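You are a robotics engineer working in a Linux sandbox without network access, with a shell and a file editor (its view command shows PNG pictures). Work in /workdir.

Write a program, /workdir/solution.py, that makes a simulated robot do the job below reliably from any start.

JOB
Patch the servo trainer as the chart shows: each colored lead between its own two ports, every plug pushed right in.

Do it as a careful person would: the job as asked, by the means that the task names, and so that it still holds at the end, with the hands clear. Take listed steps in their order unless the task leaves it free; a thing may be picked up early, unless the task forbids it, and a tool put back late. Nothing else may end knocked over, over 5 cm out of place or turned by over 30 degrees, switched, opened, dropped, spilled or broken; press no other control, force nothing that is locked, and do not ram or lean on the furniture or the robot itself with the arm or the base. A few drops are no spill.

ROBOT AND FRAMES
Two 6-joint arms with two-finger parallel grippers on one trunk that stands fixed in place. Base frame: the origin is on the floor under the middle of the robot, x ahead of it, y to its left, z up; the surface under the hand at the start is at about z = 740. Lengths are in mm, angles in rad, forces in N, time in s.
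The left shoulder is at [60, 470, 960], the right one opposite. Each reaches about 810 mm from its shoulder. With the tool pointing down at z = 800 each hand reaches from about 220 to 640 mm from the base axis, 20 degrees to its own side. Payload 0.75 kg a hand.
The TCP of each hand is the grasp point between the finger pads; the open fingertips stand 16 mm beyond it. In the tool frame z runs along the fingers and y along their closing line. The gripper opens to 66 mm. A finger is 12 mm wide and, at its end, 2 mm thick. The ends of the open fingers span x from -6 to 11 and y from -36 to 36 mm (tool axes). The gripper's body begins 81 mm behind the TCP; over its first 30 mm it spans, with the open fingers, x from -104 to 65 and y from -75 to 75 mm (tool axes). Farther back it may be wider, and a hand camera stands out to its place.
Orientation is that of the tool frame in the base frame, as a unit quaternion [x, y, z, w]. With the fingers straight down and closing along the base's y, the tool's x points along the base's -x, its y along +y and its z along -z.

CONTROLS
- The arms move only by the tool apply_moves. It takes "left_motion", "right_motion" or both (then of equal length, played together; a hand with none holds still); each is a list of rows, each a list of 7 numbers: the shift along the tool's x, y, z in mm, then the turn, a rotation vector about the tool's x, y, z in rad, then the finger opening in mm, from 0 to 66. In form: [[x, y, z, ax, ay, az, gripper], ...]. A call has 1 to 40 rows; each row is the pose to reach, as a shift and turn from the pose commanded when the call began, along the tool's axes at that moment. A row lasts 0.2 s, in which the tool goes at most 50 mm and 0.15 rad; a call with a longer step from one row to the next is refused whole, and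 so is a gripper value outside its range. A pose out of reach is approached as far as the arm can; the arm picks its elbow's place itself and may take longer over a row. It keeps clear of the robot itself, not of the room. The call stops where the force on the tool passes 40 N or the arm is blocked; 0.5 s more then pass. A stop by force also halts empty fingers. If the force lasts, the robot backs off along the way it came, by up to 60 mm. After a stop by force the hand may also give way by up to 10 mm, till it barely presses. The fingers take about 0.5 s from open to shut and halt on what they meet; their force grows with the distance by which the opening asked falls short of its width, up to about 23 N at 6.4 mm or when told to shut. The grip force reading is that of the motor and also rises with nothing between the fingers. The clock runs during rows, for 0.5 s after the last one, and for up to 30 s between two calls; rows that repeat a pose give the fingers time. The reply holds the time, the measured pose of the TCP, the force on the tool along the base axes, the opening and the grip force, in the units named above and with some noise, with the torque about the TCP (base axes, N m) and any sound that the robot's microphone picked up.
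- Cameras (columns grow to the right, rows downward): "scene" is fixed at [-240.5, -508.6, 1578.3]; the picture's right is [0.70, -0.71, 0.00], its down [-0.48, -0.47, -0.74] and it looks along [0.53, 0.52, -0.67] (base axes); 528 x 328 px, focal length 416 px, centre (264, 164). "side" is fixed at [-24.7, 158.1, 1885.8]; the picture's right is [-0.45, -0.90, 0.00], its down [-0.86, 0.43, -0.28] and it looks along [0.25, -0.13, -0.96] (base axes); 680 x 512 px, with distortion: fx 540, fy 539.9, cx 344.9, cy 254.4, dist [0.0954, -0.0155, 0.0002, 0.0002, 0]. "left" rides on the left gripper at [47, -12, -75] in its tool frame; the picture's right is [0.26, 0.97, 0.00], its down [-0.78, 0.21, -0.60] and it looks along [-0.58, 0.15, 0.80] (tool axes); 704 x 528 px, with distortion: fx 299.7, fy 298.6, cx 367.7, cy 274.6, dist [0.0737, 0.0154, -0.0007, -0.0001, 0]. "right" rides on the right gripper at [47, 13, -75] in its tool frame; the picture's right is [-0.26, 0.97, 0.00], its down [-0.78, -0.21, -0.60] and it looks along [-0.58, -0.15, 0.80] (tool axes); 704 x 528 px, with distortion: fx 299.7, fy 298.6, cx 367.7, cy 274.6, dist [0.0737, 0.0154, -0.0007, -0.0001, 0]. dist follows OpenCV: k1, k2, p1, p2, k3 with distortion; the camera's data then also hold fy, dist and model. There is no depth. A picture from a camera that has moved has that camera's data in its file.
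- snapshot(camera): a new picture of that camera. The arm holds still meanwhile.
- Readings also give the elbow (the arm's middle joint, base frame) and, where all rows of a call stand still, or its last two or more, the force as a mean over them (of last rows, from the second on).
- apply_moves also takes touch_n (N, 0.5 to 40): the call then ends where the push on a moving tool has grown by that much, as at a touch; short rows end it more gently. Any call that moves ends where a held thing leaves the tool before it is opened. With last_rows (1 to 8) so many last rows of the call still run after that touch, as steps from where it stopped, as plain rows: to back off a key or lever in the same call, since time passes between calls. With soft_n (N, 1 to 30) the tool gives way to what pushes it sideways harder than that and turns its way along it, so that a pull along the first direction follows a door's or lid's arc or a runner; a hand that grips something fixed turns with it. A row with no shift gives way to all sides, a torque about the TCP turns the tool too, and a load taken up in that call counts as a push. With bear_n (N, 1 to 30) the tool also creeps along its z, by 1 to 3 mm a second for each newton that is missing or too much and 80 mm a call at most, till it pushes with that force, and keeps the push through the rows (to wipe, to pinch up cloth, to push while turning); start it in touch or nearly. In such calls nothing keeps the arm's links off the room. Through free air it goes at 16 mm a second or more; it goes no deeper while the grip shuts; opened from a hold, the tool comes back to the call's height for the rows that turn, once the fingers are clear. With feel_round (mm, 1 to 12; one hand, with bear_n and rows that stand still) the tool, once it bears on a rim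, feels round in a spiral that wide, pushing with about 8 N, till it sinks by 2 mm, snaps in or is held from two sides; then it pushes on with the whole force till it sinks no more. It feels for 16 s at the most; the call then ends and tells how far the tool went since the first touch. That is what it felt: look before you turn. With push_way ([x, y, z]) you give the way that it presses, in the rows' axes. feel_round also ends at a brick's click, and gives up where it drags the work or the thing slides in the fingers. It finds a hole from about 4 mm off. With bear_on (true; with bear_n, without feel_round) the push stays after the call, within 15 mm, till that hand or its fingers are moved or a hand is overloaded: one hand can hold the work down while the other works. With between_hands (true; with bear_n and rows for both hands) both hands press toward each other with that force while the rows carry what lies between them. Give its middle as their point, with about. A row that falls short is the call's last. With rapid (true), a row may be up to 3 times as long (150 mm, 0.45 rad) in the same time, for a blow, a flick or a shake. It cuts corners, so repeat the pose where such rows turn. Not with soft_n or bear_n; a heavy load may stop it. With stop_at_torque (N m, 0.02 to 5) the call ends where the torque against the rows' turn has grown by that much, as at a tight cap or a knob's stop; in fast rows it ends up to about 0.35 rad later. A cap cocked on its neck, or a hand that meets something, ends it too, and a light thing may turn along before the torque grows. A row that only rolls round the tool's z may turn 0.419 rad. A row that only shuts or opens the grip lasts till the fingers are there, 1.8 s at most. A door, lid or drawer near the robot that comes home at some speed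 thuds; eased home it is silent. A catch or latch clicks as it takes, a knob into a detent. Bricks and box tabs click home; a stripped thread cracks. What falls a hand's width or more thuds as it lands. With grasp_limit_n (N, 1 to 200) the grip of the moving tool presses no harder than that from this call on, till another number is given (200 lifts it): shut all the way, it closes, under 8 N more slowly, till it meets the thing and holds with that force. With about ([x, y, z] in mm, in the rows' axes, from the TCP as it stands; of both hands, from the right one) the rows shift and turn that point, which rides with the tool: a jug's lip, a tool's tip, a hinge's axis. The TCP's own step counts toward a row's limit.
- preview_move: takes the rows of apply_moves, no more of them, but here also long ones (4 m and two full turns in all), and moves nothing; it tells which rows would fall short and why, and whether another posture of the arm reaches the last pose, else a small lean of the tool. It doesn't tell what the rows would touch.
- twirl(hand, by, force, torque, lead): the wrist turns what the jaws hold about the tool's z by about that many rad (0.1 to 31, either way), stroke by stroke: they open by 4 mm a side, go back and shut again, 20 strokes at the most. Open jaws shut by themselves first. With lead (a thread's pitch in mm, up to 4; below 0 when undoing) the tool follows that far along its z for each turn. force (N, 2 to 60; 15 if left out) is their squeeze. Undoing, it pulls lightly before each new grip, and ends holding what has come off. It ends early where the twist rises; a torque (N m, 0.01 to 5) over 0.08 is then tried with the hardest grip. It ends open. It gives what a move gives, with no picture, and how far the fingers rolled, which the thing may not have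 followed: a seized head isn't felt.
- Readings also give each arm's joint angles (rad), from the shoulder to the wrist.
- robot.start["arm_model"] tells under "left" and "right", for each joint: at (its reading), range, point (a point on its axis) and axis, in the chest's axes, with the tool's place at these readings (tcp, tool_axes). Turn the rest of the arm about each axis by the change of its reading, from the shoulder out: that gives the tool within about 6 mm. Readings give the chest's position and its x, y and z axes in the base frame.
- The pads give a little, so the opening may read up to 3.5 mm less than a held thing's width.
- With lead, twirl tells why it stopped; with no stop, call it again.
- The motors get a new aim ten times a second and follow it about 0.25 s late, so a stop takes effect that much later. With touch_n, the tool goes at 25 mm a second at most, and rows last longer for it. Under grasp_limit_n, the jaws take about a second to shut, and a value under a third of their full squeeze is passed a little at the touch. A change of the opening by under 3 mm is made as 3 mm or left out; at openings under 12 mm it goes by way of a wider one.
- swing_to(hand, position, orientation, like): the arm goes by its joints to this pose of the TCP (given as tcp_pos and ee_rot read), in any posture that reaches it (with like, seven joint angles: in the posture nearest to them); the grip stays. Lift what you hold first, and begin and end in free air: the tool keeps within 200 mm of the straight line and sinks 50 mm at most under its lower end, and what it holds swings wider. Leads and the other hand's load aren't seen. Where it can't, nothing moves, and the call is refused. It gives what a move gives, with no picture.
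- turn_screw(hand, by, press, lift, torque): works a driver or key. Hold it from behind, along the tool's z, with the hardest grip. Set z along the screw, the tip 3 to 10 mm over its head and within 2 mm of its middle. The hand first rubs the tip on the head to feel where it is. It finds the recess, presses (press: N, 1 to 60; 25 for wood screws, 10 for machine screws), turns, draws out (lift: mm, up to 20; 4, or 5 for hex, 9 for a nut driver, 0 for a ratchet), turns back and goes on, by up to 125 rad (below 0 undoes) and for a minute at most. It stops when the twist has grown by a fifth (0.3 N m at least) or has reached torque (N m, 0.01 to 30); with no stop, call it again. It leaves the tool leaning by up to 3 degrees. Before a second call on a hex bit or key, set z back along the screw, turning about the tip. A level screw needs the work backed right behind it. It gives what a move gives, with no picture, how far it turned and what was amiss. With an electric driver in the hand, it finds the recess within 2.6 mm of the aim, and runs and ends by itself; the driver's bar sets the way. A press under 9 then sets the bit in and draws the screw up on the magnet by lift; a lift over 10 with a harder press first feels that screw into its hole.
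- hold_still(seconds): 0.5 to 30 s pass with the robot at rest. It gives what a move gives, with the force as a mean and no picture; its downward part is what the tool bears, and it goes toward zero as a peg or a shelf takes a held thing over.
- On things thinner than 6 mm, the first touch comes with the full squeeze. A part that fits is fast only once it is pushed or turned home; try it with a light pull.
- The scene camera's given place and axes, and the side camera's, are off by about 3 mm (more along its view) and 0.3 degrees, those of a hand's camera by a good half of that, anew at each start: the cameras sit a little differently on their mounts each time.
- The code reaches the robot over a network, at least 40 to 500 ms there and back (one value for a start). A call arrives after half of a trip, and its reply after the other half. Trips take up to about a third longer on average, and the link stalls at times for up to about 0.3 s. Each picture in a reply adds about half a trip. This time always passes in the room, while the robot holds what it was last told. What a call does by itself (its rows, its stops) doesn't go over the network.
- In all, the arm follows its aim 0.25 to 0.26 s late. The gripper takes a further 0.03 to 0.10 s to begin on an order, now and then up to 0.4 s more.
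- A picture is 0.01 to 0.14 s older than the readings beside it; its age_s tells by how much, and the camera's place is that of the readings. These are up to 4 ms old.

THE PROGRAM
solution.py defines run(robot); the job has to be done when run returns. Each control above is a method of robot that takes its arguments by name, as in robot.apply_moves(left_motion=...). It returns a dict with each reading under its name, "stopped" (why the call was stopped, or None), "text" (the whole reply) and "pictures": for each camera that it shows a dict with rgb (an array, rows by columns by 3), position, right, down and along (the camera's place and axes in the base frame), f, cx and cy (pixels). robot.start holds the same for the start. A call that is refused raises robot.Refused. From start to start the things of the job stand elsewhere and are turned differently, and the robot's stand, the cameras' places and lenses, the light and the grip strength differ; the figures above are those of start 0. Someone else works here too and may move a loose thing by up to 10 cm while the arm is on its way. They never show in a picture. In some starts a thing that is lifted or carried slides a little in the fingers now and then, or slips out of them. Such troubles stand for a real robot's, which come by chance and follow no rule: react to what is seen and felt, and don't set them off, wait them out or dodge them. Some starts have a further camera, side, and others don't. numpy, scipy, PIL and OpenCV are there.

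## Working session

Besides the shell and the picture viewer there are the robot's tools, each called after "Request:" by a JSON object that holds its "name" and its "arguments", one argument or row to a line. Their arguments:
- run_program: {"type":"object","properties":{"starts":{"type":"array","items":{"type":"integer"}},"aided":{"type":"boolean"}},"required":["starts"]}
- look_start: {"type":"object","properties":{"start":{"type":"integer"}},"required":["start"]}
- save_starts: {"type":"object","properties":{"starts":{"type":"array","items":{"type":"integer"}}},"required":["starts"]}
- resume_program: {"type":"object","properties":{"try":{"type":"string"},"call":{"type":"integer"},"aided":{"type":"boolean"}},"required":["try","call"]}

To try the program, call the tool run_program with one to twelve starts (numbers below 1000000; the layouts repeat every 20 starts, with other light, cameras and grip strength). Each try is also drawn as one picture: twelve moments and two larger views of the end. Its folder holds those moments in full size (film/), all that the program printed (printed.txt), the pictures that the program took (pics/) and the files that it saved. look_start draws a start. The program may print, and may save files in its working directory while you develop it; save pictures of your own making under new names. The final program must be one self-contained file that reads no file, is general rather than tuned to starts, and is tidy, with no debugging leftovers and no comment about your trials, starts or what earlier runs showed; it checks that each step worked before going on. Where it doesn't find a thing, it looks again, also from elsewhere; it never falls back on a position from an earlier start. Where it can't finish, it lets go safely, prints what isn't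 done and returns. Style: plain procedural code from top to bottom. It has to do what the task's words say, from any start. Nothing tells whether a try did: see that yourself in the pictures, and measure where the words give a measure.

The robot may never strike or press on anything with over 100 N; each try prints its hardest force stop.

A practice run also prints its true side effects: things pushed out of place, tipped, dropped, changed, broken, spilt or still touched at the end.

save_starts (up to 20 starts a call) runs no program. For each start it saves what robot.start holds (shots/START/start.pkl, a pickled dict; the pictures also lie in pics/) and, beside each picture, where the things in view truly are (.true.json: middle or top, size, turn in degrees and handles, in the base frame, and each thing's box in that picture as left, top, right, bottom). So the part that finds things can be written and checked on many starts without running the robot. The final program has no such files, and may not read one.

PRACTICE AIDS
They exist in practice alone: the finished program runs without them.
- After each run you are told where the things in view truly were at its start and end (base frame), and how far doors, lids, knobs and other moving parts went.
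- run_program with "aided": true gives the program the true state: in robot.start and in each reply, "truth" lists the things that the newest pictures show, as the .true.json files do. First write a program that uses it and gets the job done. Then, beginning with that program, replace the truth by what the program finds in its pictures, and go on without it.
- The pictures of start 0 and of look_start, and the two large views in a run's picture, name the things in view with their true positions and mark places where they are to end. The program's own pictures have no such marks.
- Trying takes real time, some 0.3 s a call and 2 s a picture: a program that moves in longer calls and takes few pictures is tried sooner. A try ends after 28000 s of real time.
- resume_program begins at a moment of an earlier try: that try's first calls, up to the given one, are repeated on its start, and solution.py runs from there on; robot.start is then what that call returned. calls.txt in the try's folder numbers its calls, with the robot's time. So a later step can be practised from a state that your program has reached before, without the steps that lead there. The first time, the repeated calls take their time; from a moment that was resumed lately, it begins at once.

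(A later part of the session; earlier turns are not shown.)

Request:
{"name": "run_program", "arguments": {
  "starts": [162,166,169,172,160,164,178,170,167,168,171,173]
}}

```text
start 162: the program ran to its end; ended at 1767 s after 1112 calls; force stops 4, the hardest at 40 N; side effects: none; picture: runs/028_start162/film.png
truly, at the start (base frame, mm): red lead middle [279.0, 355.0, 743.0]; red plug middle [273.0, 508.0, 747.0], turned 173.0 degrees; red plug middle [283.0, 202.0, 747.0], turned 12.0 degrees; yellow lead middle [336.0, -175.0, 743.0]; yellow plug middle [334.0, -22.0, 747.0], turned 172.0 degrees; yellow plug middle [340.0, -328.0, 747.0], turned 171.0 degrees; blue lead middle [269.0, -210.0, 743.0]; blue plug middle [259.0, -57.0, 747.0], turned 176.0 degrees; blue plug middle [286.0, -362.0, 747.0], turned 13.0 degrees; black lead middle [296.0, 204.0, 743.0]; black plug middle [316.0, 355.0, 747.0], turned -1.0 degrees; black plug middle [267.0, 53.0, 747.0], turned 162.0 degrees; green lead middle [347.0, 118.0, 743.0]; green plug middle [355.0, 381.0, 747.0], turned 169.0 degrees; green plug middle [341.0, -145.0, 747.0], turned 169.0 degrees; orange lead middle [464.0, 107.0, 743.0]
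truly, at the end (base frame, mm): red lead middle [424.0, 323.0, 777.0]; red plug middle [513.0, 358.0, 787.0], turned 87.0 degrees; red plug middle [513.0, 288.0, 787.0], turned -94.0 degrees; yellow lead middle [454.0, 144.0, 768.0]; yellow plug middle [513.0, 198.0, 787.0], turned -76.0 degrees; yellow plug middle [513.0, 128.0, 787.0], turned -91.0 degrees; blue lead middle [424.0, 1.0, 777.0]; blue plug middle [513.0, 38.0, 787.0], turned 89.0 degrees; blue plug middle [513.0, -32.0, 787.0], turned 91.0 degrees; black lead middle [446.0, -120.0, 769.0]; black plug middle [513.0, -77.0, 787.0], turned 90.0 degrees; black plug middle [513.0, -147.0, 787.0], turned 90.0 degrees; green lead middle [453.0, 1.0, 781.0]; green plug middle [513.0, 83.0, 787.0], turned -41.0 degrees; green plug middle [513.0, -192.0, 787.0], turned 98.0 degrees; orange lead middle [375.0, 13.0, 755.0]
All twelve plugs are right in.

start 166: the program ran to its end; ended at 1155 s after 827 calls; force stops 0; side effects: none; picture: runs/028_start166/film.png
truly, at the start (base frame, mm): red lead middle [272.0, 197.0, 743.0]; red plug middle [268.0, 350.0, 747.0], turned 173.0 degrees; red plug middle [275.0, 44.0, 747.0], turned 11.0 degrees; yellow lead middle [356.0, -301.0, 743.0]; yellow plug middle [331.0, -150.0, 747.0], turned -180.0 degrees; yellow plug middle [383.0, -451.0, 747.0], turned 180.0 degrees; blue lead middle [288.0, -203.0, 743.0]; blue plug middle [289.0, -49.0, 747.0], turned 173.0 degrees; blue plug middle [295.0, -355.0, 747.0], turned 10.0 degrees; black lead middle [356.0, 302.0, 743.0]; black plug middle [371.0, 454.0, 747.0], turned 1.0 degrees; black plug middle [332.0, 151.0, 747.0], turned 164.0 degrees; green lead middle [418.0, -113.0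, 743.0]; green plug middle [385.0, 148.0, 747.0], turned 178.0 degrees; green plug middle [453.0, -373.0, 747.0], turned 178.0 degrees; orange lead middle [479.0, 89.0, 743.0]
truly, at the end (base frame, mm): red lead middle [424.0, 273.0, 778.0]; red plug middle [512.0, 308.0, 787.0], turned 91.0 degrees; red plug middle [513.0, 237.0, 787.0], turned 99.0 degrees; yellow lead middle [456.0, 133.0, 768.0]; yellow plug middle [513.0, 148.0, 787.0], turned -90.0 degrees; yellow plug middle [513.0, 77.0, 787.0], turned 90.0 degrees; blue lead middle [425.0, -45.0, 779.0]; blue plug middle [513.0, -12.0, 787.0], turned 90.0 degrees; blue plug middle [513.0, -83.0, 787.0], turned -92.0 degrees; black lead middle [423.0, -158.0, 778.0]; black plug middle [513.0, -128.0, 787.0], turned 133.0 degrees; black plug middle [513.0, -198.0, 787.0], turned 138.0 degrees; green lead middle [389.0, -98.0, 760.0]; green plug middle [513.0, 32.0, 787.0], turned -87.0 degrees; green plug middle [513.0, -243.0, 787.0], turned 96.0 degrees; orange lead middle [378.0, -37.0, 757.0]
All twelve plugs are right in.

start 169: the program ran to its end; ended at 1227 s after 810 calls; force stops 0; side effects: none; picture: runs/028_start169/film.png
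truly, at the start (base frame, mm): red lead middle [267.0, 266.0, 743.0]; red plug middle [256.0, 419.0, 747.0], turned 174.0 degrees; red plug middle [275.0, 113.0, 747.0], turned 13.0 degrees; yellow lead middle [440.0, -300.0, 743.0]; yellow plug middle [437.0, -147.0, 747.0], turned 172.0 degrees; yellow plug middle [446.0, -453.0, 747.0], turned 172.0 degrees; blue lead middle [346.0, -253.0, 743.0]; blue plug middle [342.0, -100.0, 747.0], turned 175.0 degrees; blue plug middle [359.0, -405.0, 747.0], turned 12.0 degrees; black lead middle [445.0, 178.0, 744.0]; black plug middle [492.0, 312.0, 747.0], turned 163.0 degrees; black plug middle [320.0, 116.0, 747.0], turned 162.0 degrees; green lead middle [479.0, -6.0, 744.0]; green plug middle [414.0, 248.0, 747.0], turned -148.0 degrees; green plug middle [504.0, -267.0, 747.0], turned 179.0 degrees; orange lead middle [384.0, 54.0, 743.0]
truly, at the end (base frame, mm): red lead middle [424.0, 278.0, 777.0]; red plug middle [513.0, 307.0, 787.0], turned 86.0 degrees; red plug middle [513.0, 237.0, 787.0], turned -145.0 degrees; yellow lead middle [424.0, 112.0, 774.0]; yellow plug middle [513.0, 148.0, 787.0], turned -30.0 degrees; yellow plug middle [513.0, 78.0, 787.0], turned -100.0 degrees; blue lead middle [424.0, -49.0, 778.0]; blue plug middle [513.0, -12.0, 787.0], turned 89.0 degrees; blue plug middle [513.0, -82.0, 787.0], turned -98.0 degrees; black lead middle [424.0, -156.0, 776.0]; black plug middle [513.0, -127.0, 787.0], turned -101.0 degrees; black plug middle [513.0, -197.0, 787.0], turned -95.0 degrees; green lead middle [389.0, -96.0, 762.0]; green plug middle [513.0, 32.0, 787.0], turned -88.0 degrees; green plug middle [511.0, -242.0, 787.0], turned -90.0 degrees; orange lead middle [378.0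, -38.0, 755.0]
All twelve plugs are right in.

start 172: the program ran to its end; ended at 1673 s after 1079 calls; force stops 0; side effects: none; picture: runs/028_start172/film.png
truly, at the start (base frame, mm): red lead middle [326.0, 348.0, 743.0]; red plug middle [365.0, 496.0, 747.0], turned 156.0 degrees; red plug middle [286.0, 201.0, 747.0], turned -5.0 degrees; yellow lead middle [350.0, -252.0, 743.0]; yellow plug middle [332.0, -100.0, 747.0], turned 178.0 degrees; yellow plug middle [371.0, -404.0, 747.0], turned 177.0 degrees; blue lead middle [267.0, -201.0, 743.0]; blue plug middle [253.0, -49.0, 747.0], turned 178.0 degrees; blue plug middle [288.0, -353.0, 747.0], turned 15.0 degrees; black lead middle [412.0, 355.0, 743.0]; black plug middle [406.0, 506.0, 747.0], turned 14.0 degrees; black plug middle [390.0, 204.0, 747.0], turned 161.0 degrees; green lead middle [427.0, 93.0, 743.0]; green plug middle [471.0, 353.0, 747.0], turned 167.0 degrees; green plug middle [382.0, -166.0, 747.0], turned 162.0 degrees; orange lead middle [476.0, 56.0, 743.0]
truly, at the end (base frame, mm): red lead middle [424.0, 273.0, 779.0]; red plug middle [513.0, 308.0, 787.0], turned 89.0 degrees; red plug middle [513.0, 237.0, 787.0], turned -90.0 degrees; yellow lead middle [423.0, 114.0, 778.0]; yellow plug middle [513.0, 147.0, 787.0], turned 59.0 degrees; yellow plug middle [513.0, 78.0, 787.0], turned -83.0 degrees; blue lead middle [424.0, -49.0, 779.0]; blue plug middle [513.0, -12.0, 787.0], turned 89.0 degrees; blue plug middle [513.0, -83.0, 787.0], turned -76.0 degrees; black lead middle [423.0, -158.0, 778.0]; black plug middle [513.0, -127.0, 787.0], turned -72.0 degrees; black plug middle [513.0, -198.0, 787.0], turned -137.0 degrees; green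 lead middle [402.0, -76.0, 763.0]; green plug middle [513.0, 32.0, 787.0], turned -89.0 degrees; green plug middle [513.0, -242.0, 787.0], turned -104.0 degrees; orange lead middle [376.0, -36.0, 755.0]
All twelve plugs are right in.

start 160: the program ran to its end; ended at 1768 s after 1048 calls; force stops 2, the hardest at 40 N; side effects: none; picture: runs/028_start160/film.png
truly, at the start (base frame, mm): red lead middle [226.0, 364.0, 743.0]; red plug middle [236.0, 517.0, 747.0], turned 167.0 degrees; red plug middle [214.0, 212.0, 747.0], turned 6.0 degrees; yellow lead middle [396.0, -269.0, 743.0]; yellow plug middle [408.0, -117.0, 747.0], turned 166.0 degrees; yellow plug middle [386.0, -422.0, 747.0], turned 166.0 degrees; blue lead middle [297.0, -177.0, 743.0]; blue plug middle [286.0, -24.0, 747.0], turned 177.0 degrees; blue plug middle [317.0, -329.0, 747.0], turned 14.0 degrees; black lead middle [288.0, 334.0, 743.0]; black plug middle [298.0, 487.0, 747.0], turned 3.0 degrees; black plug middle [269.0, 182.0, 747.0], turned 166.0 degrees; green lead middle [413.0, -57.0, 743.0]; green plug middle [394.0, 205.0, 747.0], turned 175.0 degrees; green plug middle [434.0, -319.0, 747.0], turned 175.0 degrees; orange lead middle [373.0, 47.0, 743.0]
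truly, at the end (base frame, mm): red lead middle [374.0, 328.0, 778.0]; red plug middle [463.0, 358.0, 787.0], turned 90.0 degrees; red plug middle [463.0, 288.0, 787.0], turned 148.0 degrees; yellow lead middle [429.0, 190.0, 802.0]; yellow plug middle [463.0, 198.0, 787.0], turned -84.0 degrees; yellow plug middle [463.0, 128.0, 787.0], turned -91.0 degrees; blue lead middle [374.0, 3.0, 778.0]; blue plug middle [463.0, 38.0, 787.0], turned 130.0 degrees; blue plug middle [463.0, -32.0, 787.0], turned -179.0 degrees; black lead middle [385.0, -108.0, 770.0]; black plug middle [463.0, -77.0, 787.0], turned -90.0 degrees; black plug middle [463.0, -147.0, 787.0], turned -90.0 degrees; green lead middle [346.0, -33.0, 758.0]; green plug middle [463.0, 83.0, 787.0], turned 87.0 degrees; green plug middle [463.0, -192.0, 787.0], turned -93.0 degrees; orange lead middle [324.0, -6.0, 751.0]
All twelve plugs are right in.

start 164: the program ran to its end; ended at 1335 s after 932 calls; force stops 0; side effects: none; picture: runs/028_start164/film.png
truly, at the start (base frame, mm): red lead middle [263.0, 266.0, 743.0]; red plug middle [253.0, 419.0, 747.0], turned 175.0 degrees; red plug middle [271.0, 113.0, 747.0], turned 13.0 degrees; yellow lead middle [355.0, -158.0, 743.0]; yellow plug middle [389.0, -9.0, 747.0], turned 158.0 degrees; yellow plug middle [323.0, -307.0, 747.0], turned 157.0 degrees; blue lead middle [292.0, -105.0, 743.0]; blue plug middle [315.0, 47.0, 747.0], turned 164.0 degrees; blue plug middle [277.0, -257.0, 747.0], turned 1.0 degrees; black lead middle [379.0, 296.0, 743.0]; black plug middle [369.0, 448.0, 747.0], turned 10.0 degrees; black plug middle [380.0, 143.0, 747.0], turned 174.0 degrees; green lead middle [459.0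, -82.0, 743.0]; green plug middle [473.0, 180.0, 747.0], turned 167.0 degrees; green plug middle [446.0, -345.0, 747.0], turned 168.0 degrees; orange lead middle [490.0, 68.0, 743.0]
truly, at the end (base frame, mm): red lead middle [424.0, 323.0, 778.0]; red plug middle [513.0, 358.0, 787.0], turned 89.0 degrees; red plug middle [513.0, 288.0, 787.0], turned 68.0 degrees; yellow lead middle [423.0, 161.0, 777.0]; yellow plug middle [513.0, 197.0, 787.0], turned 91.0 degrees; yellow plug middle [513.0, 127.0, 787.0], turned -84.0 degrees; blue lead middle [464.0, -27.0, 771.0]; blue plug middle [513.0, 37.0, 787.0], turned -90.0 degrees; blue plug middle [513.0, -33.0, 787.0], turned -90.0 degrees; black lead middle [442.0, -116.0, 768.0]; black plug middle [513.0, -77.0, 787.0], turned 88.0 degrees; black plug middle [513.0, -148.0, 787.0], turned 90.0 degrees; green lead middle [388.0, -51.0, 760.0]; green plug middle [513.0, 82.0, 787.0], turned -87.0 degrees; green plug middle [513.0, -192.0, 787.0], turned -86.0 degrees; orange lead middle [426.0, 22.0, 754.0]
All twelve plugs are right in.

start 178: the program ran to its end; ended at 1338 s after 948 calls; force stops 0; side effects: none; picture: runs/028_start178/film.png
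truly, at the start (base frame, mm): red lead middle [267.0, 296.0, 743.0]; red plug middle [271.0, 449.0, 747.0], turned 169.0 degrees; red plug middle [261.0, 143.0, 747.0], turned 8.0 degrees; yellow lead middle [286.0, -105.0, 743.0]; yellow plug middle [263.0, 46.0, 747.0], turned 180.0 degrees; yellow plug middle [312.0, -256.0, 747.0], turned 179.0 degrees; blue lead middle [262.0, -200.0, 743.0]; blue plug middle [263.0, -47.0, 747.0], turned 173.0 degrees; blue plug middle [269.0, -353.0, 747.0], turned 10.0 degrees; black lead middle [328.0, 234.0, 743.0]; black plug middle [314.0, 386.0, 747.0], turned 12.0 degrees; black plug middle [333.0, 81.0, 747.0], turned 175.0 degrees; green lead middle [469.0, -76.0, 743.0]; green plug middle [473.0, 187.0, 747.0], turned 10.0 degrees; green plug middle [468.0, -339.0, 747.0], turned 170.0 degrees; orange lead middle [502.0, 115.0, 743.0]
truly, at the end (base frame, mm): red lead middle [424.0, 273.0, 778.0]; red plug middle [513.0, 307.0, 787.0], turned 91.0 degrees; red plug middle [513.0, 238.0, 787.0], turned 102.0 degrees; yellow lead middle [423.0, 114.0, 777.0]; yellow plug middle [513.0, 148.0, 787.0], turned -85.0 degrees; yellow plug middle [513.0, 77.0, 787.0], turned 127.0 degrees; blue lead middle [470.0, -78.0, 777.0]; blue plug middle [513.0, -13.0, 787.0], turned 89.0 degrees; blue plug middle [513.0, -83.0, 787.0], turned -93.0 degrees; black lead middle [445.0, -166.0, 767.0]; black plug middle [513.0, -128.0, 787.0], turned 90.0 degrees; black plug middle [513.0, -198.0, 787.0], turned 90.0 degrees; green lead middle [388.0, -101.0, 760.0]; green plug middle [513.0, 33.0, 787.0], turned -89.0 degrees; green plug middle [513.0, -242.0, 787.0], turned -44.0 degrees; orange lead middle [370.0, -43.0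, 755.0]
All twelve plugs are right in.

start 170: the program ran to its end; ended at 1805 s after 1033 calls; force stops 5, the hardest at 48 N; side effects: none; picture: runs/028_start170/film.png
truly, at the start (base frame, mm): red lead middle [251.0, 237.0, 743.0]; red plug middle [252.0, 390.0, 747.0], turned 171.0 degrees; red plug middle [248.0, 84.0, 747.0], turned 9.0 degrees; yellow lead middle [316.0, -181.0, 743.0]; yellow plug middle [327.0, -29.0, 747.0], turned 167.0 degrees; yellow plug middle [308.0, -334.0, 747.0], turned 166.0 degrees; blue lead middle [335.0, -294.0, 743.0]; blue plug middle [338.0, -140.0, 747.0], turned 172.0 degrees; blue plug middle [340.0, -446.0, 747.0], turned 9.0 degrees; black lead middle [331.0, 244.0, 743.0]; black plug middle [332.0, 396.0, 747.0], turned 6.0 degrees; black plug middle [321.0, 91.0, 747.0], turned 170.0 degrees; green lead middle [459.0, 117.0, 743.0]; green plug middle [478.0, 380.0, 747.0], turned 7.0 degrees; green plug middle [439.0, -145.0, 747.0], turned 166.0 degrees; orange lead middle [489.0, 116.0, 743.0]
truly, at the end (base frame, mm): red lead middle [424.0, 279.0, 779.0]; red plug middle [513.0, 308.0, 787.0], turned 91.0 degrees; red plug middle [513.0, 238.0, 787.0], turned -89.0 degrees; yellow lead middle [423.0, 114.0, 779.0]; yellow plug middle [513.0, 148.0, 787.0], turned 89.0 degrees; yellow plug middle [513.0, 78.0, 787.0], turned -26.0 degrees; blue lead middle [463.0, -88.0, 790.0]; blue plug middle [512.0, -13.0, 787.0], turned 90.0 degrees; blue plug middle [513.0, -82.0, 787.0], turned 96.0 degrees; black lead middle [478.0, -187.0, 801.0]; black plug middle [513.0, -127.0, 787.0], turned -91.0 degrees; black plug middle [513.0, -197.0, 787.0], turned 93.0 degrees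; green lead middle [389.0, -96.0, 760.0]; green plug middle [513.0, 33.0, 787.0], turned -89.0 degrees; green plug middle [513.0, -242.0, 787.0], turned -90.0 degrees; orange lead middle [377.0, -39.0, 756.0]
All twelve plugs are right in.

start 167: the program ran to its end; ended at 1225 s after 851 calls; force stops 1, the hardest at 40 N; side effects: none; picture: runs/028_start167/film.png
truly, at the start (base frame, mm): red lead middle [217.0, 277.0, 743.0]; red plug middle [198.0, 429.0, 747.0], turned 178.0 degrees; red plug middle [234.0, 125.0, 747.0], turned 16.0 degrees; yellow lead middle [358.0, -229.0, 743.0]; yellow plug middle [400.0, -82.0, 747.0], turned 156.0 degrees; yellow plug middle [314.0, -376.0, 747.0], turned 17.0 degrees; blue lead middle [209.0, -134.0, 743.0]; blue plug middle [201.0, 19.0, 747.0], turned 176.0 degrees; blue plug middle [225.0, -286.0, 747.0], turned 13.0 degrees; black lead middle [283.0, 361.0, 743.0]; black plug middle [282.0, 514.0, 747.0], turned 7.0 degrees; black plug middle [275.0, 208.0, 747.0], turned 170.0 degrees; green lead middle [314.0, 66.0, 743.0]; green plug middle [315.0, 330.0, 747.0], turned 170.0 degrees; green plug middle [314.0, -196.0, 747.0], turned 171.0 degrees; orange lead middle [409.0, 158.0, 743.0]
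truly, at the end (base frame, mm): red lead middle [380.0, 376.0, 771.0]; red plug middle [463.0, 337.0, 787.0], turned 90.0 degrees; red plug middle [463.0, 408.0, 787.0], turned 91.0 degrees; yellow lead middle [373.0, 214.0, 776.0]; yellow plug middle [463.0, 248.0, 787.0], turned 74.0 degrees; yellow plug middle [463.0, 177.0, 787.0], turned -30.0 degrees; blue lead middle [374.0, 52.0, 778.0]; blue plug middle [463.0, 87.0, 787.0], turned 142.0 degrees; blue plug middle [463.0, 17.0, 787.0], turned -92.0 degrees; black lead middle [374.0, -57.0, 775.0]; black plug middle [463.0, -27.0, 787.0], turned -73.0 degrees; black plug middle [463.0, -98.0, 787.0], turned 91.0 degrees; green lead middle [342.0, 9.0, 761.0]; green plug middle [463.0, 133.0, 787.0], turned -72.0 degrees; green plug middle [463.0, -142.0, 787.0], turned 59.0 degrees; orange lead middle [325.0, 64.0, 753.0]
All twelve plugs are right in.

start 168: the program ran to its end; ended at 1326 s after 849 calls; force stops 0; side effects: none; picture: runs/028_start168/film.png
truly, at the start (base frame, mm): red lead middle [272.0, 281.0, 743.0]; red plug middle [269.0, 434.0, 747.0], turned 172.0 degrees; red plug middle [274.0, 128.0, 747.0], turned 11.0 degrees; yellow lead middle [423.0, -255.0, 743.0]; yellow plug middle [473.0, -111.0, 747.0], turned 145.0 degrees; yellow plug middle [379.0, -402.0, 747.0], turned -8.0 degrees; blue lead middle [285.0, -247.0, 743.0]; blue plug middle [294.0, -94.0, 747.0], turned 170.0 degrees; blue plug middle [284.0, -400.0, 747.0], turned 7.0 degrees; black lead middle [425.0, 373.0, 743.0]; black plug middle [393.0, 523.0, 747.0], turned 28.0 degrees; black plug middle [447.0, 222.0, 747.0], turned 151.0 degrees; green lead middle [414.0, 54.0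, 744.0]; green plug middle [365.0, 312.0, 747.0], turned 180.0 degrees; green plug middle [463.0, -204.0, 747.0], turned -66.0 degrees; orange lead middle [377.0, 69.0, 742.0]
truly, at the end (base frame, mm): red lead middle [424.0, 323.0, 777.0]; red plug middle [513.0, 358.0, 787.0], turned 90.0 degrees; red plug middle [513.0, 287.0, 787.0], turned 106.0 degrees; yellow lead middle [452.0, 192.0, 775.0]; yellow plug middle [513.0, 128.0, 787.0], turned 89.0 degrees; yellow plug middle [513.0, 197.0, 787.0], turned -20.0 degrees; blue lead middle [424.0, 1.0, 778.0]; blue plug middle [513.0, 38.0, 787.0], turned 89.0 degrees; blue plug middle [513.0, -33.0, 787.0], turned -90.0 degrees; black lead middle [424.0, -106.0, 777.0]; black plug middle [513.0, -77.0, 787.0], turned -101.0 degrees; black plug middle [513.0, -148.0, 787.0], turned -171.0 degrees; green lead middle [388.0, -50.0, 761.0]; green plug middle [513.0, 83.0, 787.0], turned 88.0 degrees; green plug middle [513.0, -192.0, 787.0], turned 89.0 degrees; orange lead middle [378.0, 15.0, 755.0]
All twelve plugs are right in.

start 171: the program ran to its end; ended at 1113 s after 807 calls; force stops 0; side effects: none; picture: runs/028_start171/film.png
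truly, at the start (base frame, mm): red lead middle [247.0, 196.0, 743.0]; red plug middle [247.0, 349.0, 747.0], turned 171.0 degrees; red plug middle [246.0, 43.0, 747.0], turned 9.0 degrees; yellow lead middle [343.0, -200.0, 743.0]; yellow plug middle [322.0, -49.0, 747.0], turned 179.0 degrees; yellow plug middle [367.0, -352.0, 747.0], turned 178.0 degrees; blue lead middle [276.0, -110.0, 743.0]; blue plug middle [291.0, 42.0, 747.0], turned 167.0 degrees; blue plug middle [270.0, -263.0, 747.0], turned 4.0 degrees; black lead middle [318.0, 327.0, 743.0]; black plug middle [297.0, 479.0, 747.0], turned 15.0 degrees; black plug middle [331.0, 175.0, 747.0], turned 178.0 degrees; green lead middle [459.0, 1.0, 743.0]; green plug middle [435.0, 263.0, 747.0], turned 176.0 degrees; green plug middle [484.0, -261.0, 747.0], turned 176.0 degrees; orange lead middle [401.0, -5.0, 743.0]
truly, at the end (base frame, mm): red lead middle [424.0, 323.0, 778.0]; red plug middle [513.0, 358.0, 787.0], turned 89.0 degrees; red plug middle [513.0, 287.0, 787.0], turned -89.0 degrees; yellow lead middle [423.0, 164.0, 777.0]; yellow plug middle [513.0, 198.0, 787.0], turned -78.0 degrees; yellow plug middle [513.0, 127.0, 787.0], turned -107.0 degrees; blue lead middle [424.0, -2.0, 778.0]; blue plug middle [513.0, 38.0, 787.0], turned -89.0 degrees; blue plug middle [513.0, -32.0, 787.0], turned -92.0 degrees; black lead middle [463.0, -116.0, 767.0]; black plug middle [513.0, -77.0, 787.0], turned -126.0 degrees; black plug middle [513.0, -147.0, 787.0], turned -90.0 degrees; green lead middle [388.0, -49.0, 761.0]; green plug middle [513.0, 83.0, 787.0], turned 91.0 degrees; green plug middle [513.0, -192.0, 787.0], turned -166.0 degrees; orange lead middle [377.0, 0.0,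 755.0]
All twelve plugs are right in.

start 173: the program ran to its end; ended at 1247 s after 876 calls; force stops 0; side effects: none; picture: runs/028_start173/film.png
truly, at the start (base frame, mm): red lead middle [249.0, 375.0, 743.0]; red plug middle [246.0, 528.0, 747.0], turned 172.0 degrees; red plug middle [251.0, 222.0, 747.0], turned 11.0 degrees; yellow lead middle [335.0, -162.0, 743.0]; yellow plug middle [313.0, -11.0, 747.0], turned 179.0 degrees; yellow plug middle [360.0, -314.0, 747.0], turned 179.0 degrees; blue lead middle [253.0, -140.0, 743.0]; blue plug middle [246.0, 13.0, 747.0], turned 175.0 degrees; blue plug middle [267.0, -292.0, 747.0], turned 12.0 degrees; black lead middle [350.0, 302.0, 743.0]; black plug middle [304.0, 447.0, 747.0], turned 24.0 degrees; black plug middle [388.0, 153.0, 747.0], turned -172.0 degrees; green lead middle [458.0, 89.0, 744.0]; green plug middle [464.0, 350.0, 747.0], turned 173.0 degrees; green plug middle [472.0, -172.0, 747.0], turned 10.0 degrees; orange lead middle [471.0, 54.0, 743.0]
truly, at the end (base frame, mm): red lead middle [424.0, 373.0, 778.0]; red plug middle [513.0, 408.0, 787.0], turned 91.0 degrees; red plug middle [513.0, 337.0, 787.0], turned -94.0 degrees; yellow lead middle [423.0, 215.0, 778.0]; yellow plug middle [513.0, 248.0, 787.0], turned 97.0 degrees; yellow plug middle [513.0, 177.0, 787.0], turned -99.0 degrees; blue lead middle [424.0, 51.0, 778.0]; blue plug middle [513.0, 88.0, 787.0], turned 62.0 degrees; blue plug middle [513.0, 18.0, 787.0], turned 88.0 degrees; black lead middle [452.0, -79.0, 772.0]; black plug middle [513.0, -27.0, 787.0], turned 90.0 degrees; black plug middle [513.0, -97.0, 787.0], turned -120.0 degrees; green lead middle [387.0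, -3.0, 762.0]; green plug middle [513.0, 132.0, 787.0], turned -90.0 degrees; green plug middle [513.0, -142.0, 787.0], turned -90.0 degrees; orange lead middle [375.0, 49.0, 756.0]
All twelve plugs are right in.
```

```bash
cd /workdir; grep -nE "green" runs/028_start169/log.txt | cut -c1-220; echo; tail -32 runs/028_start169/log.txt | cut -c1-250
```

```text
34:[113 v32] covers {'orange': [6], 'green': [6]}
44:[159 v36] covers {'orange': [6, 7], 'green': [6, 7]}
45:[159 v36] JOB green (-18,-267,7.0,-81) -> 10 right (-3, 25, 20, 0) 17.1 False False -107.0
52:[193 v44] covers {'orange': [6, 7], 'green': [6, 7]}
53:[193 v44] JOB green (-98,232,7.0,113) -> 5 left (-3, 25, 0, 0) 2.6 True False -107.0
62:[238 v48] covers {'orange': [6, 7, 5], 'green': [6, 7]}
63:[238 v48] JOB green (-187,-265,7.0,-131) -> 10 right (-3, 25, -10, 0) 2.6 True False -107.0
74:[298 v52] seated green 29.4 h22 s0.79 e18 r7 p4 t4
76:[304 v53] seated green 28.6 h47 s0.98 e24 r9 p2 t0
194:[803 v95] seated green 30.2 h21 s0.84 e15 r0 p7 t5
206:[807 v96] seated green 30.0 h0 s0.00 e0 r0 p4 t4
208:[809 v97] seated green 28.4 h48 s1.00 e24 r9 p8 t5

[797 v93] covers {}
[801 v94] socket 133 0.83 [ 0.4  0.1 -0.4]
[801 v94] seated red 29.7 h47 s0.98 e24 r9 p4 t3
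[801 v94] socket 134 0.83 [ 0.3  0.1 -0.5]
[801 v94] seated red 30.1 h27 s0.75 e14 r0 p5 t2
[801 v94] socket 134 0.83 [ 0.2  0.  -0.5]
[801 v94] seated orange 30.5 h23 s0.85 e14 r0 p6 t3
[801 v94] socket 134 0.83 [ 0.1  0.  -0.5]
[801 v94] seated yellow 30.0 h0 s0.00 e0 r0 p0 t0
[803 v95] socket 291 0.84 [-0.   0.1 -0.2]
[803 v95] seated yellow 30.0 h44 s0.92 e22 r9 p4 t1
[803 v95] socket 290 0.84 [-0.1  0.1 -0.1]
[803 v95] seated yellow 30.5 h31 s0.84 e14 r0 p6 t4
[803 v95] socket 290 0.84 [-0.1  0.1 -0.1]
[803 v95] seated green 30.2 h21 s0.84 e15 r0 p7 t5
[803 v95] socket 289 0.84 [-0.1  0.1 -0. ]
[803 v95] seated blue 30.0 h0 s0.00 e0 r0 p5 t4
[807 v96] socket 283 0.78 [-0.3  0.3  0.2]
[807 v96] seated blue 30.2 h42 s0.89 e23 r8 p8 t4
[807 v96] socket 282 0.77 [-0.2  0.2  0.1]
[807 v96] seated blue 30.2 h36 s0.77 e20 r7 p3 t2
[807 v96] socket 279 0.77 [-0.1  0.1  0.1]
[807 v96] seated black 30.1 h38 s0.83 e21 r7 p7 t4
[807 v96] socket 280 0.77 [-0.1  0.1  0.1]
[807 v96] seated black 30.0 h18 s1.00 e15 r0 p3 t3
[807 v96] socket 279 0.77 [-0.   0.1  0. ]
[807 v96] seated green 30.0 h0 s0.00 e0 r0 p4 t4
[809 v97] socket 158 0.76 [ 0.6  0.2 -0.2]
[809 v97] seated green 28.4 h48 s1.00 e24 r9 p8 t5
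[809 v97] socket 159 0.76 [ 0.3  0.2 -0.1]
[809 v97] seated orange 30.2 h42 s0.91 e22 r7 p7 t3
[810 v97] END 1227.1 [0, 1, 2, 3, 4, 5, 6, 7, 8, 9, 10, 11] cpu 75 MB 356
```

View /workdir/runs/028_start169/film.png

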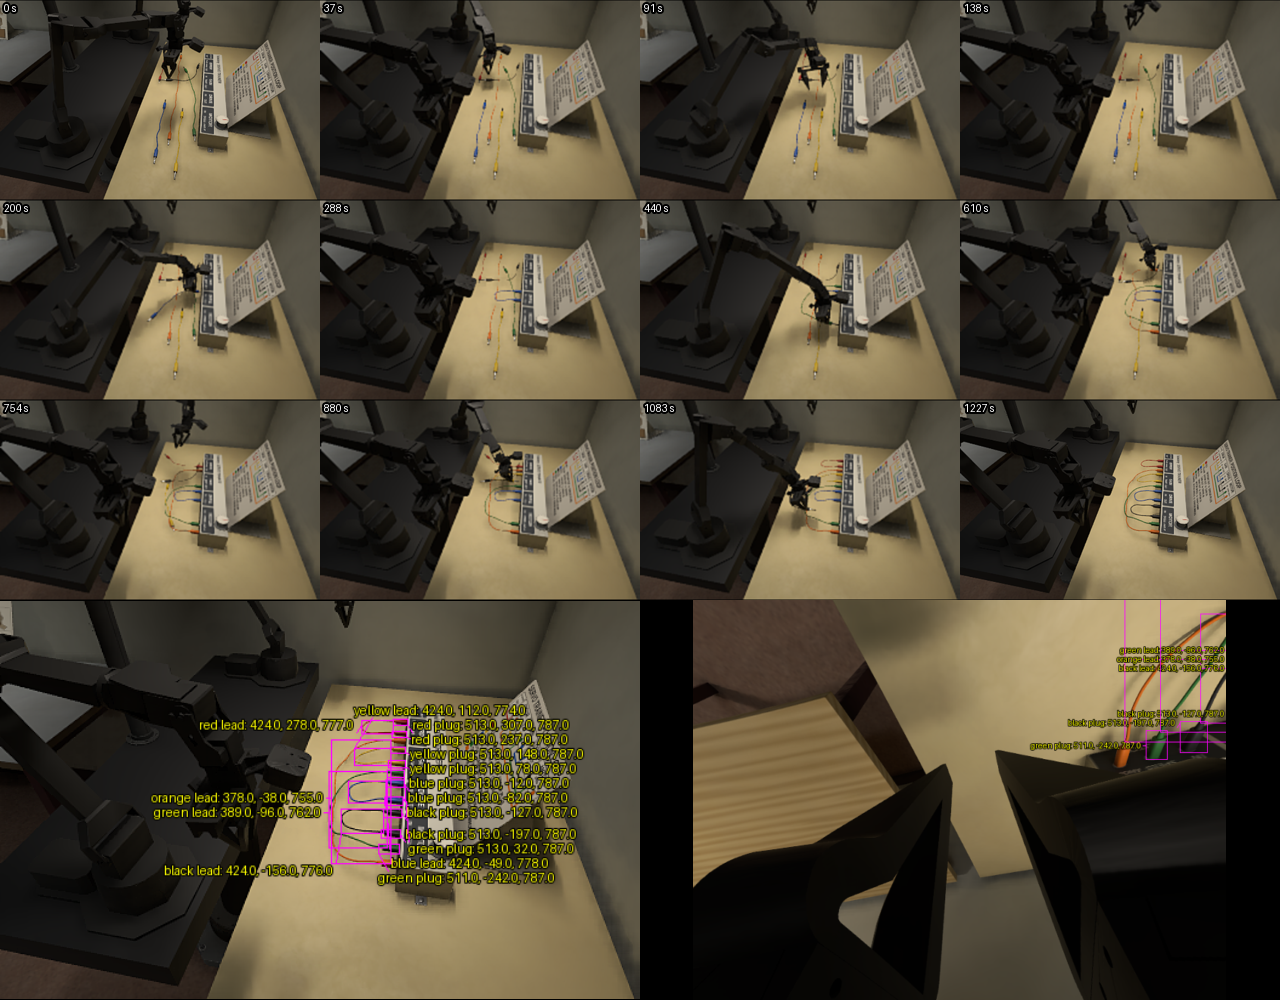

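```bash
cd /workdir; sed -n 63,80p runs/028_start169/log.txt | cut -c1-420; echo; for d in runs/02[678]_start*; do grep -E "seated" $d/log.txt | awk -v d=$d '$5>26.5 && $5<29.25 && substr($6,2)+0>=12 {print d, $0}'; done | cut -c1-120
```

```text
[238 v48] JOB green (-187,-265,7.0,-131) -> 10 right (-3, 25, -10, 0) 2.6 True False -107.0
[240 v49] hover (-186,-266,5.2,-131) h33 s0.69 e18 r5 p13 t3 ((-3, 25, -10, 0), np.float64(3.5)) True
[245 v49] grip [-0.3 -0.3 -0.4] 13.5 [-5.8 -5.4  3.7]
[249 v50] grip check 12.2 13.2 [-0.   0.3 -0.4] 1 tip [-0.   0.3 -0.8]
[252 v51] grip check 16.5 13.2 [ 0.2 -0.5 -0.6] -6 tip [-0.1 -0.5  3.9]
[252 v51] ring 26 [ 0.   0.7 -0.4] -0.0
[264 v51] creep  0:-2.2,-0.6,0.1/8 0:-0.3,0.4,-0.2/9 0:1.1,-0.3,0.5/8 0:1.6,0.0,0.6/10 3:1.6,0.2,-0.2/15 6:1.7,0.2,-0.3/18 6:1.7,0.8,-1.9/21 6:3.7,-0.5,1.4/-4 6:8.8,-0.9,4.7/12
[275 v51] creep  0:8.9,-0.3,3.6/11 3:9.3,-0.1,3.0/17 6:9.7,-0.0,2.6/17 9:10.1,-0.0,2.1/22 12:11.2,0.1,1.2/27 12:11.6,0.2,0.8/28 15:11.6,0.4,1.2/19 18:11.8,0.2,1.4/23 18:12.0,0.2,1.3/26 18:11.9,0.1,1.3/24 18:11.9,0.1,1.5/20
[275 v51] BACK OFF [11.9  0.1  1.5]
[296 v51] creep  0:11.7,-0.2,1.3/10 3:11.8,-0.1,1.4/12 6:11.8,-0.1,1.3/16 9:14.5,-0.1,0.1/11 9:16.7,-0.1,-0.1/15 9:18.8,-0.0,-0.3/17 9:19.7,-0.3,-0.9/20 9:20.9,0.1,-1.1/23 9:21.7,-0.1,-2.4/24 9:21.9,-0.1,-2.5/26 12:22.8,-0.3,-2.4/18 12:25.2,-0.2,-1.3/19 12:26.9,-0.2,-1.1/22 12:27.0,-0.3,-1.4/25 15:27.0,-0.2,-1.2/20 18:27.1,-0.1,-1.3/13 18:29.7,0.1,-1.1/15 18:30.2,-0.2,-1.2/27 18:30.3,-0.4,-1.5/29 18:30.0,-0.3,-1.3/17
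[298 v52] swung? -1.5 15.7 
[298 v52] seated green 29.4 h22 s0.79 e18 r7 p4 t4
[304 v53] socket 181 0.84 [ 0.5  0.1 -0.4]
[304 v53] seated green 28.6 h47 s0.98 e24 r9 p2 t0
[313 v53] creep snap 0:-38.8,0.8,-0.5/10 0:-38.7,0.9,-0.4/9 3:-36.4,1.0,-0.1/11 3:-36.3,1.0,-0.9/12
[318 v54] search done; missing set()
[318 v54] covers {'orange': [6, 7, 5, 10], 'yellow': [10]}
[318 v54] JOB orange (-122,-310,7.0,-88) -> 11 right (-3, 25, 0, 0) 1.0 True False -107.0

runs/026_start123 [636 v72] seated black 28.1 h31 s0.65 e23 r9 p7 t0
runs/026_start130 [383 v54] seated black 28.1 h13 s0.54 e8 r2 p0 t0
runs/026_start130 [389 v55] seated black 28.4 h32 s0.67 e23 r9 p4 t0
runs/026_start130 [763 v89] seated green 27.2 h32 s0.70 e19 r4 p3 t0
runs/026_start131 [796 v87] seated black 27.6 h17 s0.53 e12 r5 p0 t0
runs/026_start131 [802 v88] seated black 27.8 h27 s0.56 e23 r9 p0 t0
runs/026_start136 [1063 v239] seated green 28.7 h26 s1.00 e20 r8 p15 t5
runs/026_start136 [1162 v268] seated orange 28.8 h15 s0.62 e13 r3 p13 t3
runs/026_start138 [661 v75] seated orange 28.5 h19 s0.68 e14 r8 p2 t1
runs/026_start138 [667 v76] seated orange 28.4 h44 s0.92 e23 r9 p5 t0
runs/027_start142 [367 v51] seated red 28.0 h22 s0.96 e16 r6 p0 t0
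runs/027_start142 [373 v52] seated red 28.0 h46 s0.96 e24 r9 p2 t0
runs/027_start145 [384 v55] seated red 27.7 h26 s0.93 e18 r8 p0 t0
runs/027_start145 [390 v56] seated red 28.0 h48 s1.00 e24 r9 p3 t0
runs/027_start147 [561 v71] seated yellow 26.9 h36 s0.75 e22 r8 p4 t0
runs/027_start152 [1649 v373] seated yellow 27.1 h22 s0.85 e14 r3 p0 t0
runs/027_start155 [524 v65] seated blue 28.5 h46 s0.96 e24 r9 p7 t0
runs/028_start162 [124 v31] seated green 27.0 h17 s0.71 e14 r5 p0 t0
runs/028_start162 [130 v32] seated green 27.4 h47 s1.00 e23 r8 p3 t0
runs/028_start162 [891 v93] seated yellow 26.7 h19 s0.63 e15 r6 p0 t0
runs/028_start162 [897 v94] seated yellow 27.9 h32 s0.70 e17 r2 p4 t0
runs/028_start162 [957 v96] seated yellow 27.3 h29 s0.60 e20 r5 p3 t0
runs/028_start162 [983 v97] seated yellow 27.6 h32 s0.65 e19 r4 p3 t1
runs/028_start164 [826 v83] seated red 28.3 h24 s0.83 e18 r8 p0 t0
runs/028_start164 [832 v84] seated red 28.5 h47 s0.98 e24 r9 p4 t0
runs/028_start168 [488 v64] seated yellow 28.3 h47 s0.98 e24 r9 p8 t0
runs/028_start169 [304 v53] seated green 28.6 h47 s0.98 e24 r9 p2 t0
runs/028_start169 [809 v97] seated green 28.4 h48 s1.00 e24 r9 p8 t5
runs/028_start170 [977 v103] seated blue 29.0 h45 s0.94 e24 r9 p7 t2
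runs/028_start170 [989 v104] seated blue 28.9 h44 s0.92 e24 r9 p11 t4
runs/028_start170 [989 v104] seated blue 28.8 h34 s0.72 e23 r8 p6 t5
runs/028_start170 [991 v105] seated blue 28.8 h44 s0.92 e24 r9 p10 t4
runs/028_start170 [1030 v109] seated blue 29.0 h43 s0.90 e24 r9 p8 t4
```

```bash
cd /workdir; awk -F'[][ ]' '$2>=880' runs/028_start170/log.txt | cut -c1-330 | grep -v socket | head -70
```

```text
[893 v98] creep  0:-2.8,1.7,1.0/-5 0:-2.4,1.8,1.5/-2 3:-0.2,0.7,2.7/0 3:0.8,0.6,0.1/13 3:1.8,0.2,1.4/13 3:2.4,0.5,1.3/8 6:2.5,0.8,1.0/23 6:2.5,0.7,1.0/22 6:2.5,0.6,0.4/-2 6:6.1,0.2,3.5/9 2:8.0,0.4,2.6/17
[905 v98] creep  0:8.6,0.5,1.1/17 3:8.7,0.6,0.9/8 6:9.8,0.4,0.9/17 6:10.0,0.4,0.8/17 9:10.5,0.8,0.5/12 12:10.8,0.7,0.5/25 15:11.0,0.7,0.5/23 18:11.7,0.9,0.4/5 18:11.8,0.9,0.4/11 18:11.9,0.8,0.6/27 18:12.0,0.7,0.4/34 18:11.9,0.6,0.6/18
[905 v98] BACK OFF [11.9  0.6  0.6]
[918 v98] creep  0:11.6,0.3,0.5/15 3:11.6,0.4,0.4/17 6:11.7,0.4,0.4/20 9:12.8,0.4,-0.3/12 9:12.8,0.3,-0.4/11 12:12.9,0.4,-0.3/27 15:13.1,0.5,-0.3/29 18:13.9,0.3,-0.0/18 18:13.9,0.4,0.2/19 18:14.2,0.0,0.1/27 18:14.8,0.0,-0.3/32 18:14.9,0.1,-0.3/28
[918 v98] BACK OFF [14.9  0.1 -0.3]
[934 v98] creep  0:14.7,-0.0,-0.8/13 3:14.8,0.1,-0.9/15 6:14.9,0.2,-0.9/19 9:15.9,0.1,-0.8/12 9:16.4,0.2,-0.9/20 12:17.6,0.2,-0.9/25 12:18.4,0.4,-1.2/27 12:18.5,0.4,-1.5/21 15:18.6,0.7,-1.6/12 18:18.7,0.7,-1.5/16 18:20.1,0.6,-1.3/18 18:21.0,0.8,-1.2/27 18:21.3,0.7,-1.1/33 18:21.9,0.5,-1.5/31 18:22.1,0.4,-1.5/29
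[936 v99] swung? 1.3 7.8 
[936 v99] seated black 21.2 h27 s0.96 e18 r8 p2 t2
[942 v100] seated black 21.1 h25 s0.52 e17 r9 p6 t3
[962 v100] creep snap 0:-48.7,2.5,0.2/11 3:-48.6,2.2,-0.2/12 6:-47.5,2.1,-0.3/11 6:-47.1,2.0,-0.3/15 9:-44.6,1.4,0.4/14 9:-43.1,1.7,-0.7/19 9:-41.5,1.0,-0.5/17 9:-41.1,1.3,-0.8/20 12:-39.8,1.0,-0.2/20 12:-38.9,1.4,-0.4/21 12:-37.7,1.7,-0.7/22 12:-37.5,1.7,-0.9/22 15:-37.3,1.8,-0.8/20 18:-35.5,1.9,-0.2/17 18:-35.4,1.5,-0.4/30
[965 v100] covers {}
[967 v100] STOP stopped in row 4 (right hand): the force on the tool passed its limit at 48 N (the readings are from after the stop); the commanded pose is now the measured one []
[971 v101] seated red 29.9 h45 s0.96 e23 r8 p4 t0
[971 v101] seated red 30.2 h32 s0.91 e14 r0 p6 t4
[971 v101] seated orange 30.3 h21 s0.88 e14 r0 p6 t3
[971 v101] seated yellow 30.0 h0 s0.00 e0 r0 p0 t0
[973 v102] seated yellow 29.9 h40 s0.85 e23 r8 p3 t0
[973 v102] seated yellow 30.6 h31 s0.86 e13 r0 p5 t3
[973 v102] seated green 30.2 h19 s0.79 e13 r0 p7 t3
[973 v102] seated blue 30.0 h0 s0.00 e0 r0 p4 t3
[977 v103] seated blue 29.0 h45 s0.94 e24 r9 p7 t2
[983 v103] STOP stopped in row 2 (right hand): the held thing left the tool; the commanded pose is now the measured one []
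[983 v103] creep  0:-39.5,0.5,-1.4/-2
[989 v104] seated blue 28.9 h44 s0.92 e24 r9 p11 t4
[989 v104] seated blue 28.8 h34 s0.72 e23 r8 p6 t5
[991 v105] seated blue 28.8 h44 s0.92 e24 r9 p10 t4
[1014 v105] STOP stopped in row 2 (right hand): the force on the tool passed its limit at 40 N (the readings are from after the stop); the commanded pose is now the measured one []
[1014 v105] creep  0:-38.8,0.6,-0.8/9 3:-36.8,-0.0,-0.6/8 3:-36.6,0.0,-0.6/10 6:-35.8,0.0,-0.1/16 6:-35.6,1.4,-0.2/13 9:-35.2,1.1,-0.3/14 12:-35.1,1.1,-0.4/18 15:-34.7,0.6,-0.6/15 18:-34.6,0.6,-0.7/17 21:-34.5,0.5,-0.7/25 24:-34.5,0.6,-0.8/29 27:-34.5,0.6,-0.6/24 30:-34.7,0.9,0.2/23 33:-34.7,1.1,0.5/30 36:-34.7,1.3,0.7/38 36:-34
[1020 v106] seated blue 29.9 h41 s0.87 e23 r8 p9 t3
[1020 v106] seated black 29.8 h34 s0.72 e21 r6 p6 t4
[1020 v106] seated black 29.9 h35 s0.76 e21 r7 p3 t3
[1020 v106] seated green 29.9 h40 s0.85 e19 r4 p6 t2
[1020 v106] seated orange 29.9 h20 s0.95 e15 r0 p7 t3
[1024 v107] seated red 30.1 h43 s0.90 e21 r6 p3 t0
[1024 v107] seated red 30.2 h32 s0.91 e15 r0 p2 t0
[1024 v107] seated orange 30.3 h20 s0.87 e15 r0 p7 t4
[1024 v107] seated yellow 30.0 h0 s0.00 e0 r0 p0 t0
[1026 v108] seated yellow 30.2 h38 s0.79 e22 r9 p3 t0
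[1026 v108] seated yellow 30.5 h31 s0.86 e13 r0 p7 t5
[1026 v108] seated green 30.1 h18 s0.72 e13 r0 p6 t2
[1026 v108] seated blue 30.0 h0 s0.00 e0 r0 p4 t3
[1030 v109] seated blue 29.0 h43 s0.90 e24 r9 p8 t4
[1030 v109] seated blue 30.1 h31 s0.66 e22 r7 p3 t1
[1030 v109] seated black 29.9 h40 s0.83 e23 r9 p7 t3
[1030 v109] seated black 30.0 h11 s0.92 e10 r0 p3 t3
[1032 v110] seated black 29.8 h33 s0.70 e17 r8 p8 t4
[1032 v110] seated green 30.1 h34 s0.72 e20 r5 p8 t4
[1032 v110] seated orange 29.9 h41 s0.89 e22 r7 p7 t5
[1033 v110] END 1804.8 [0, 1, 2, 3, 4, 5, 6, 7, 8, 9, 10, 11] cpu 82 MB 360
```

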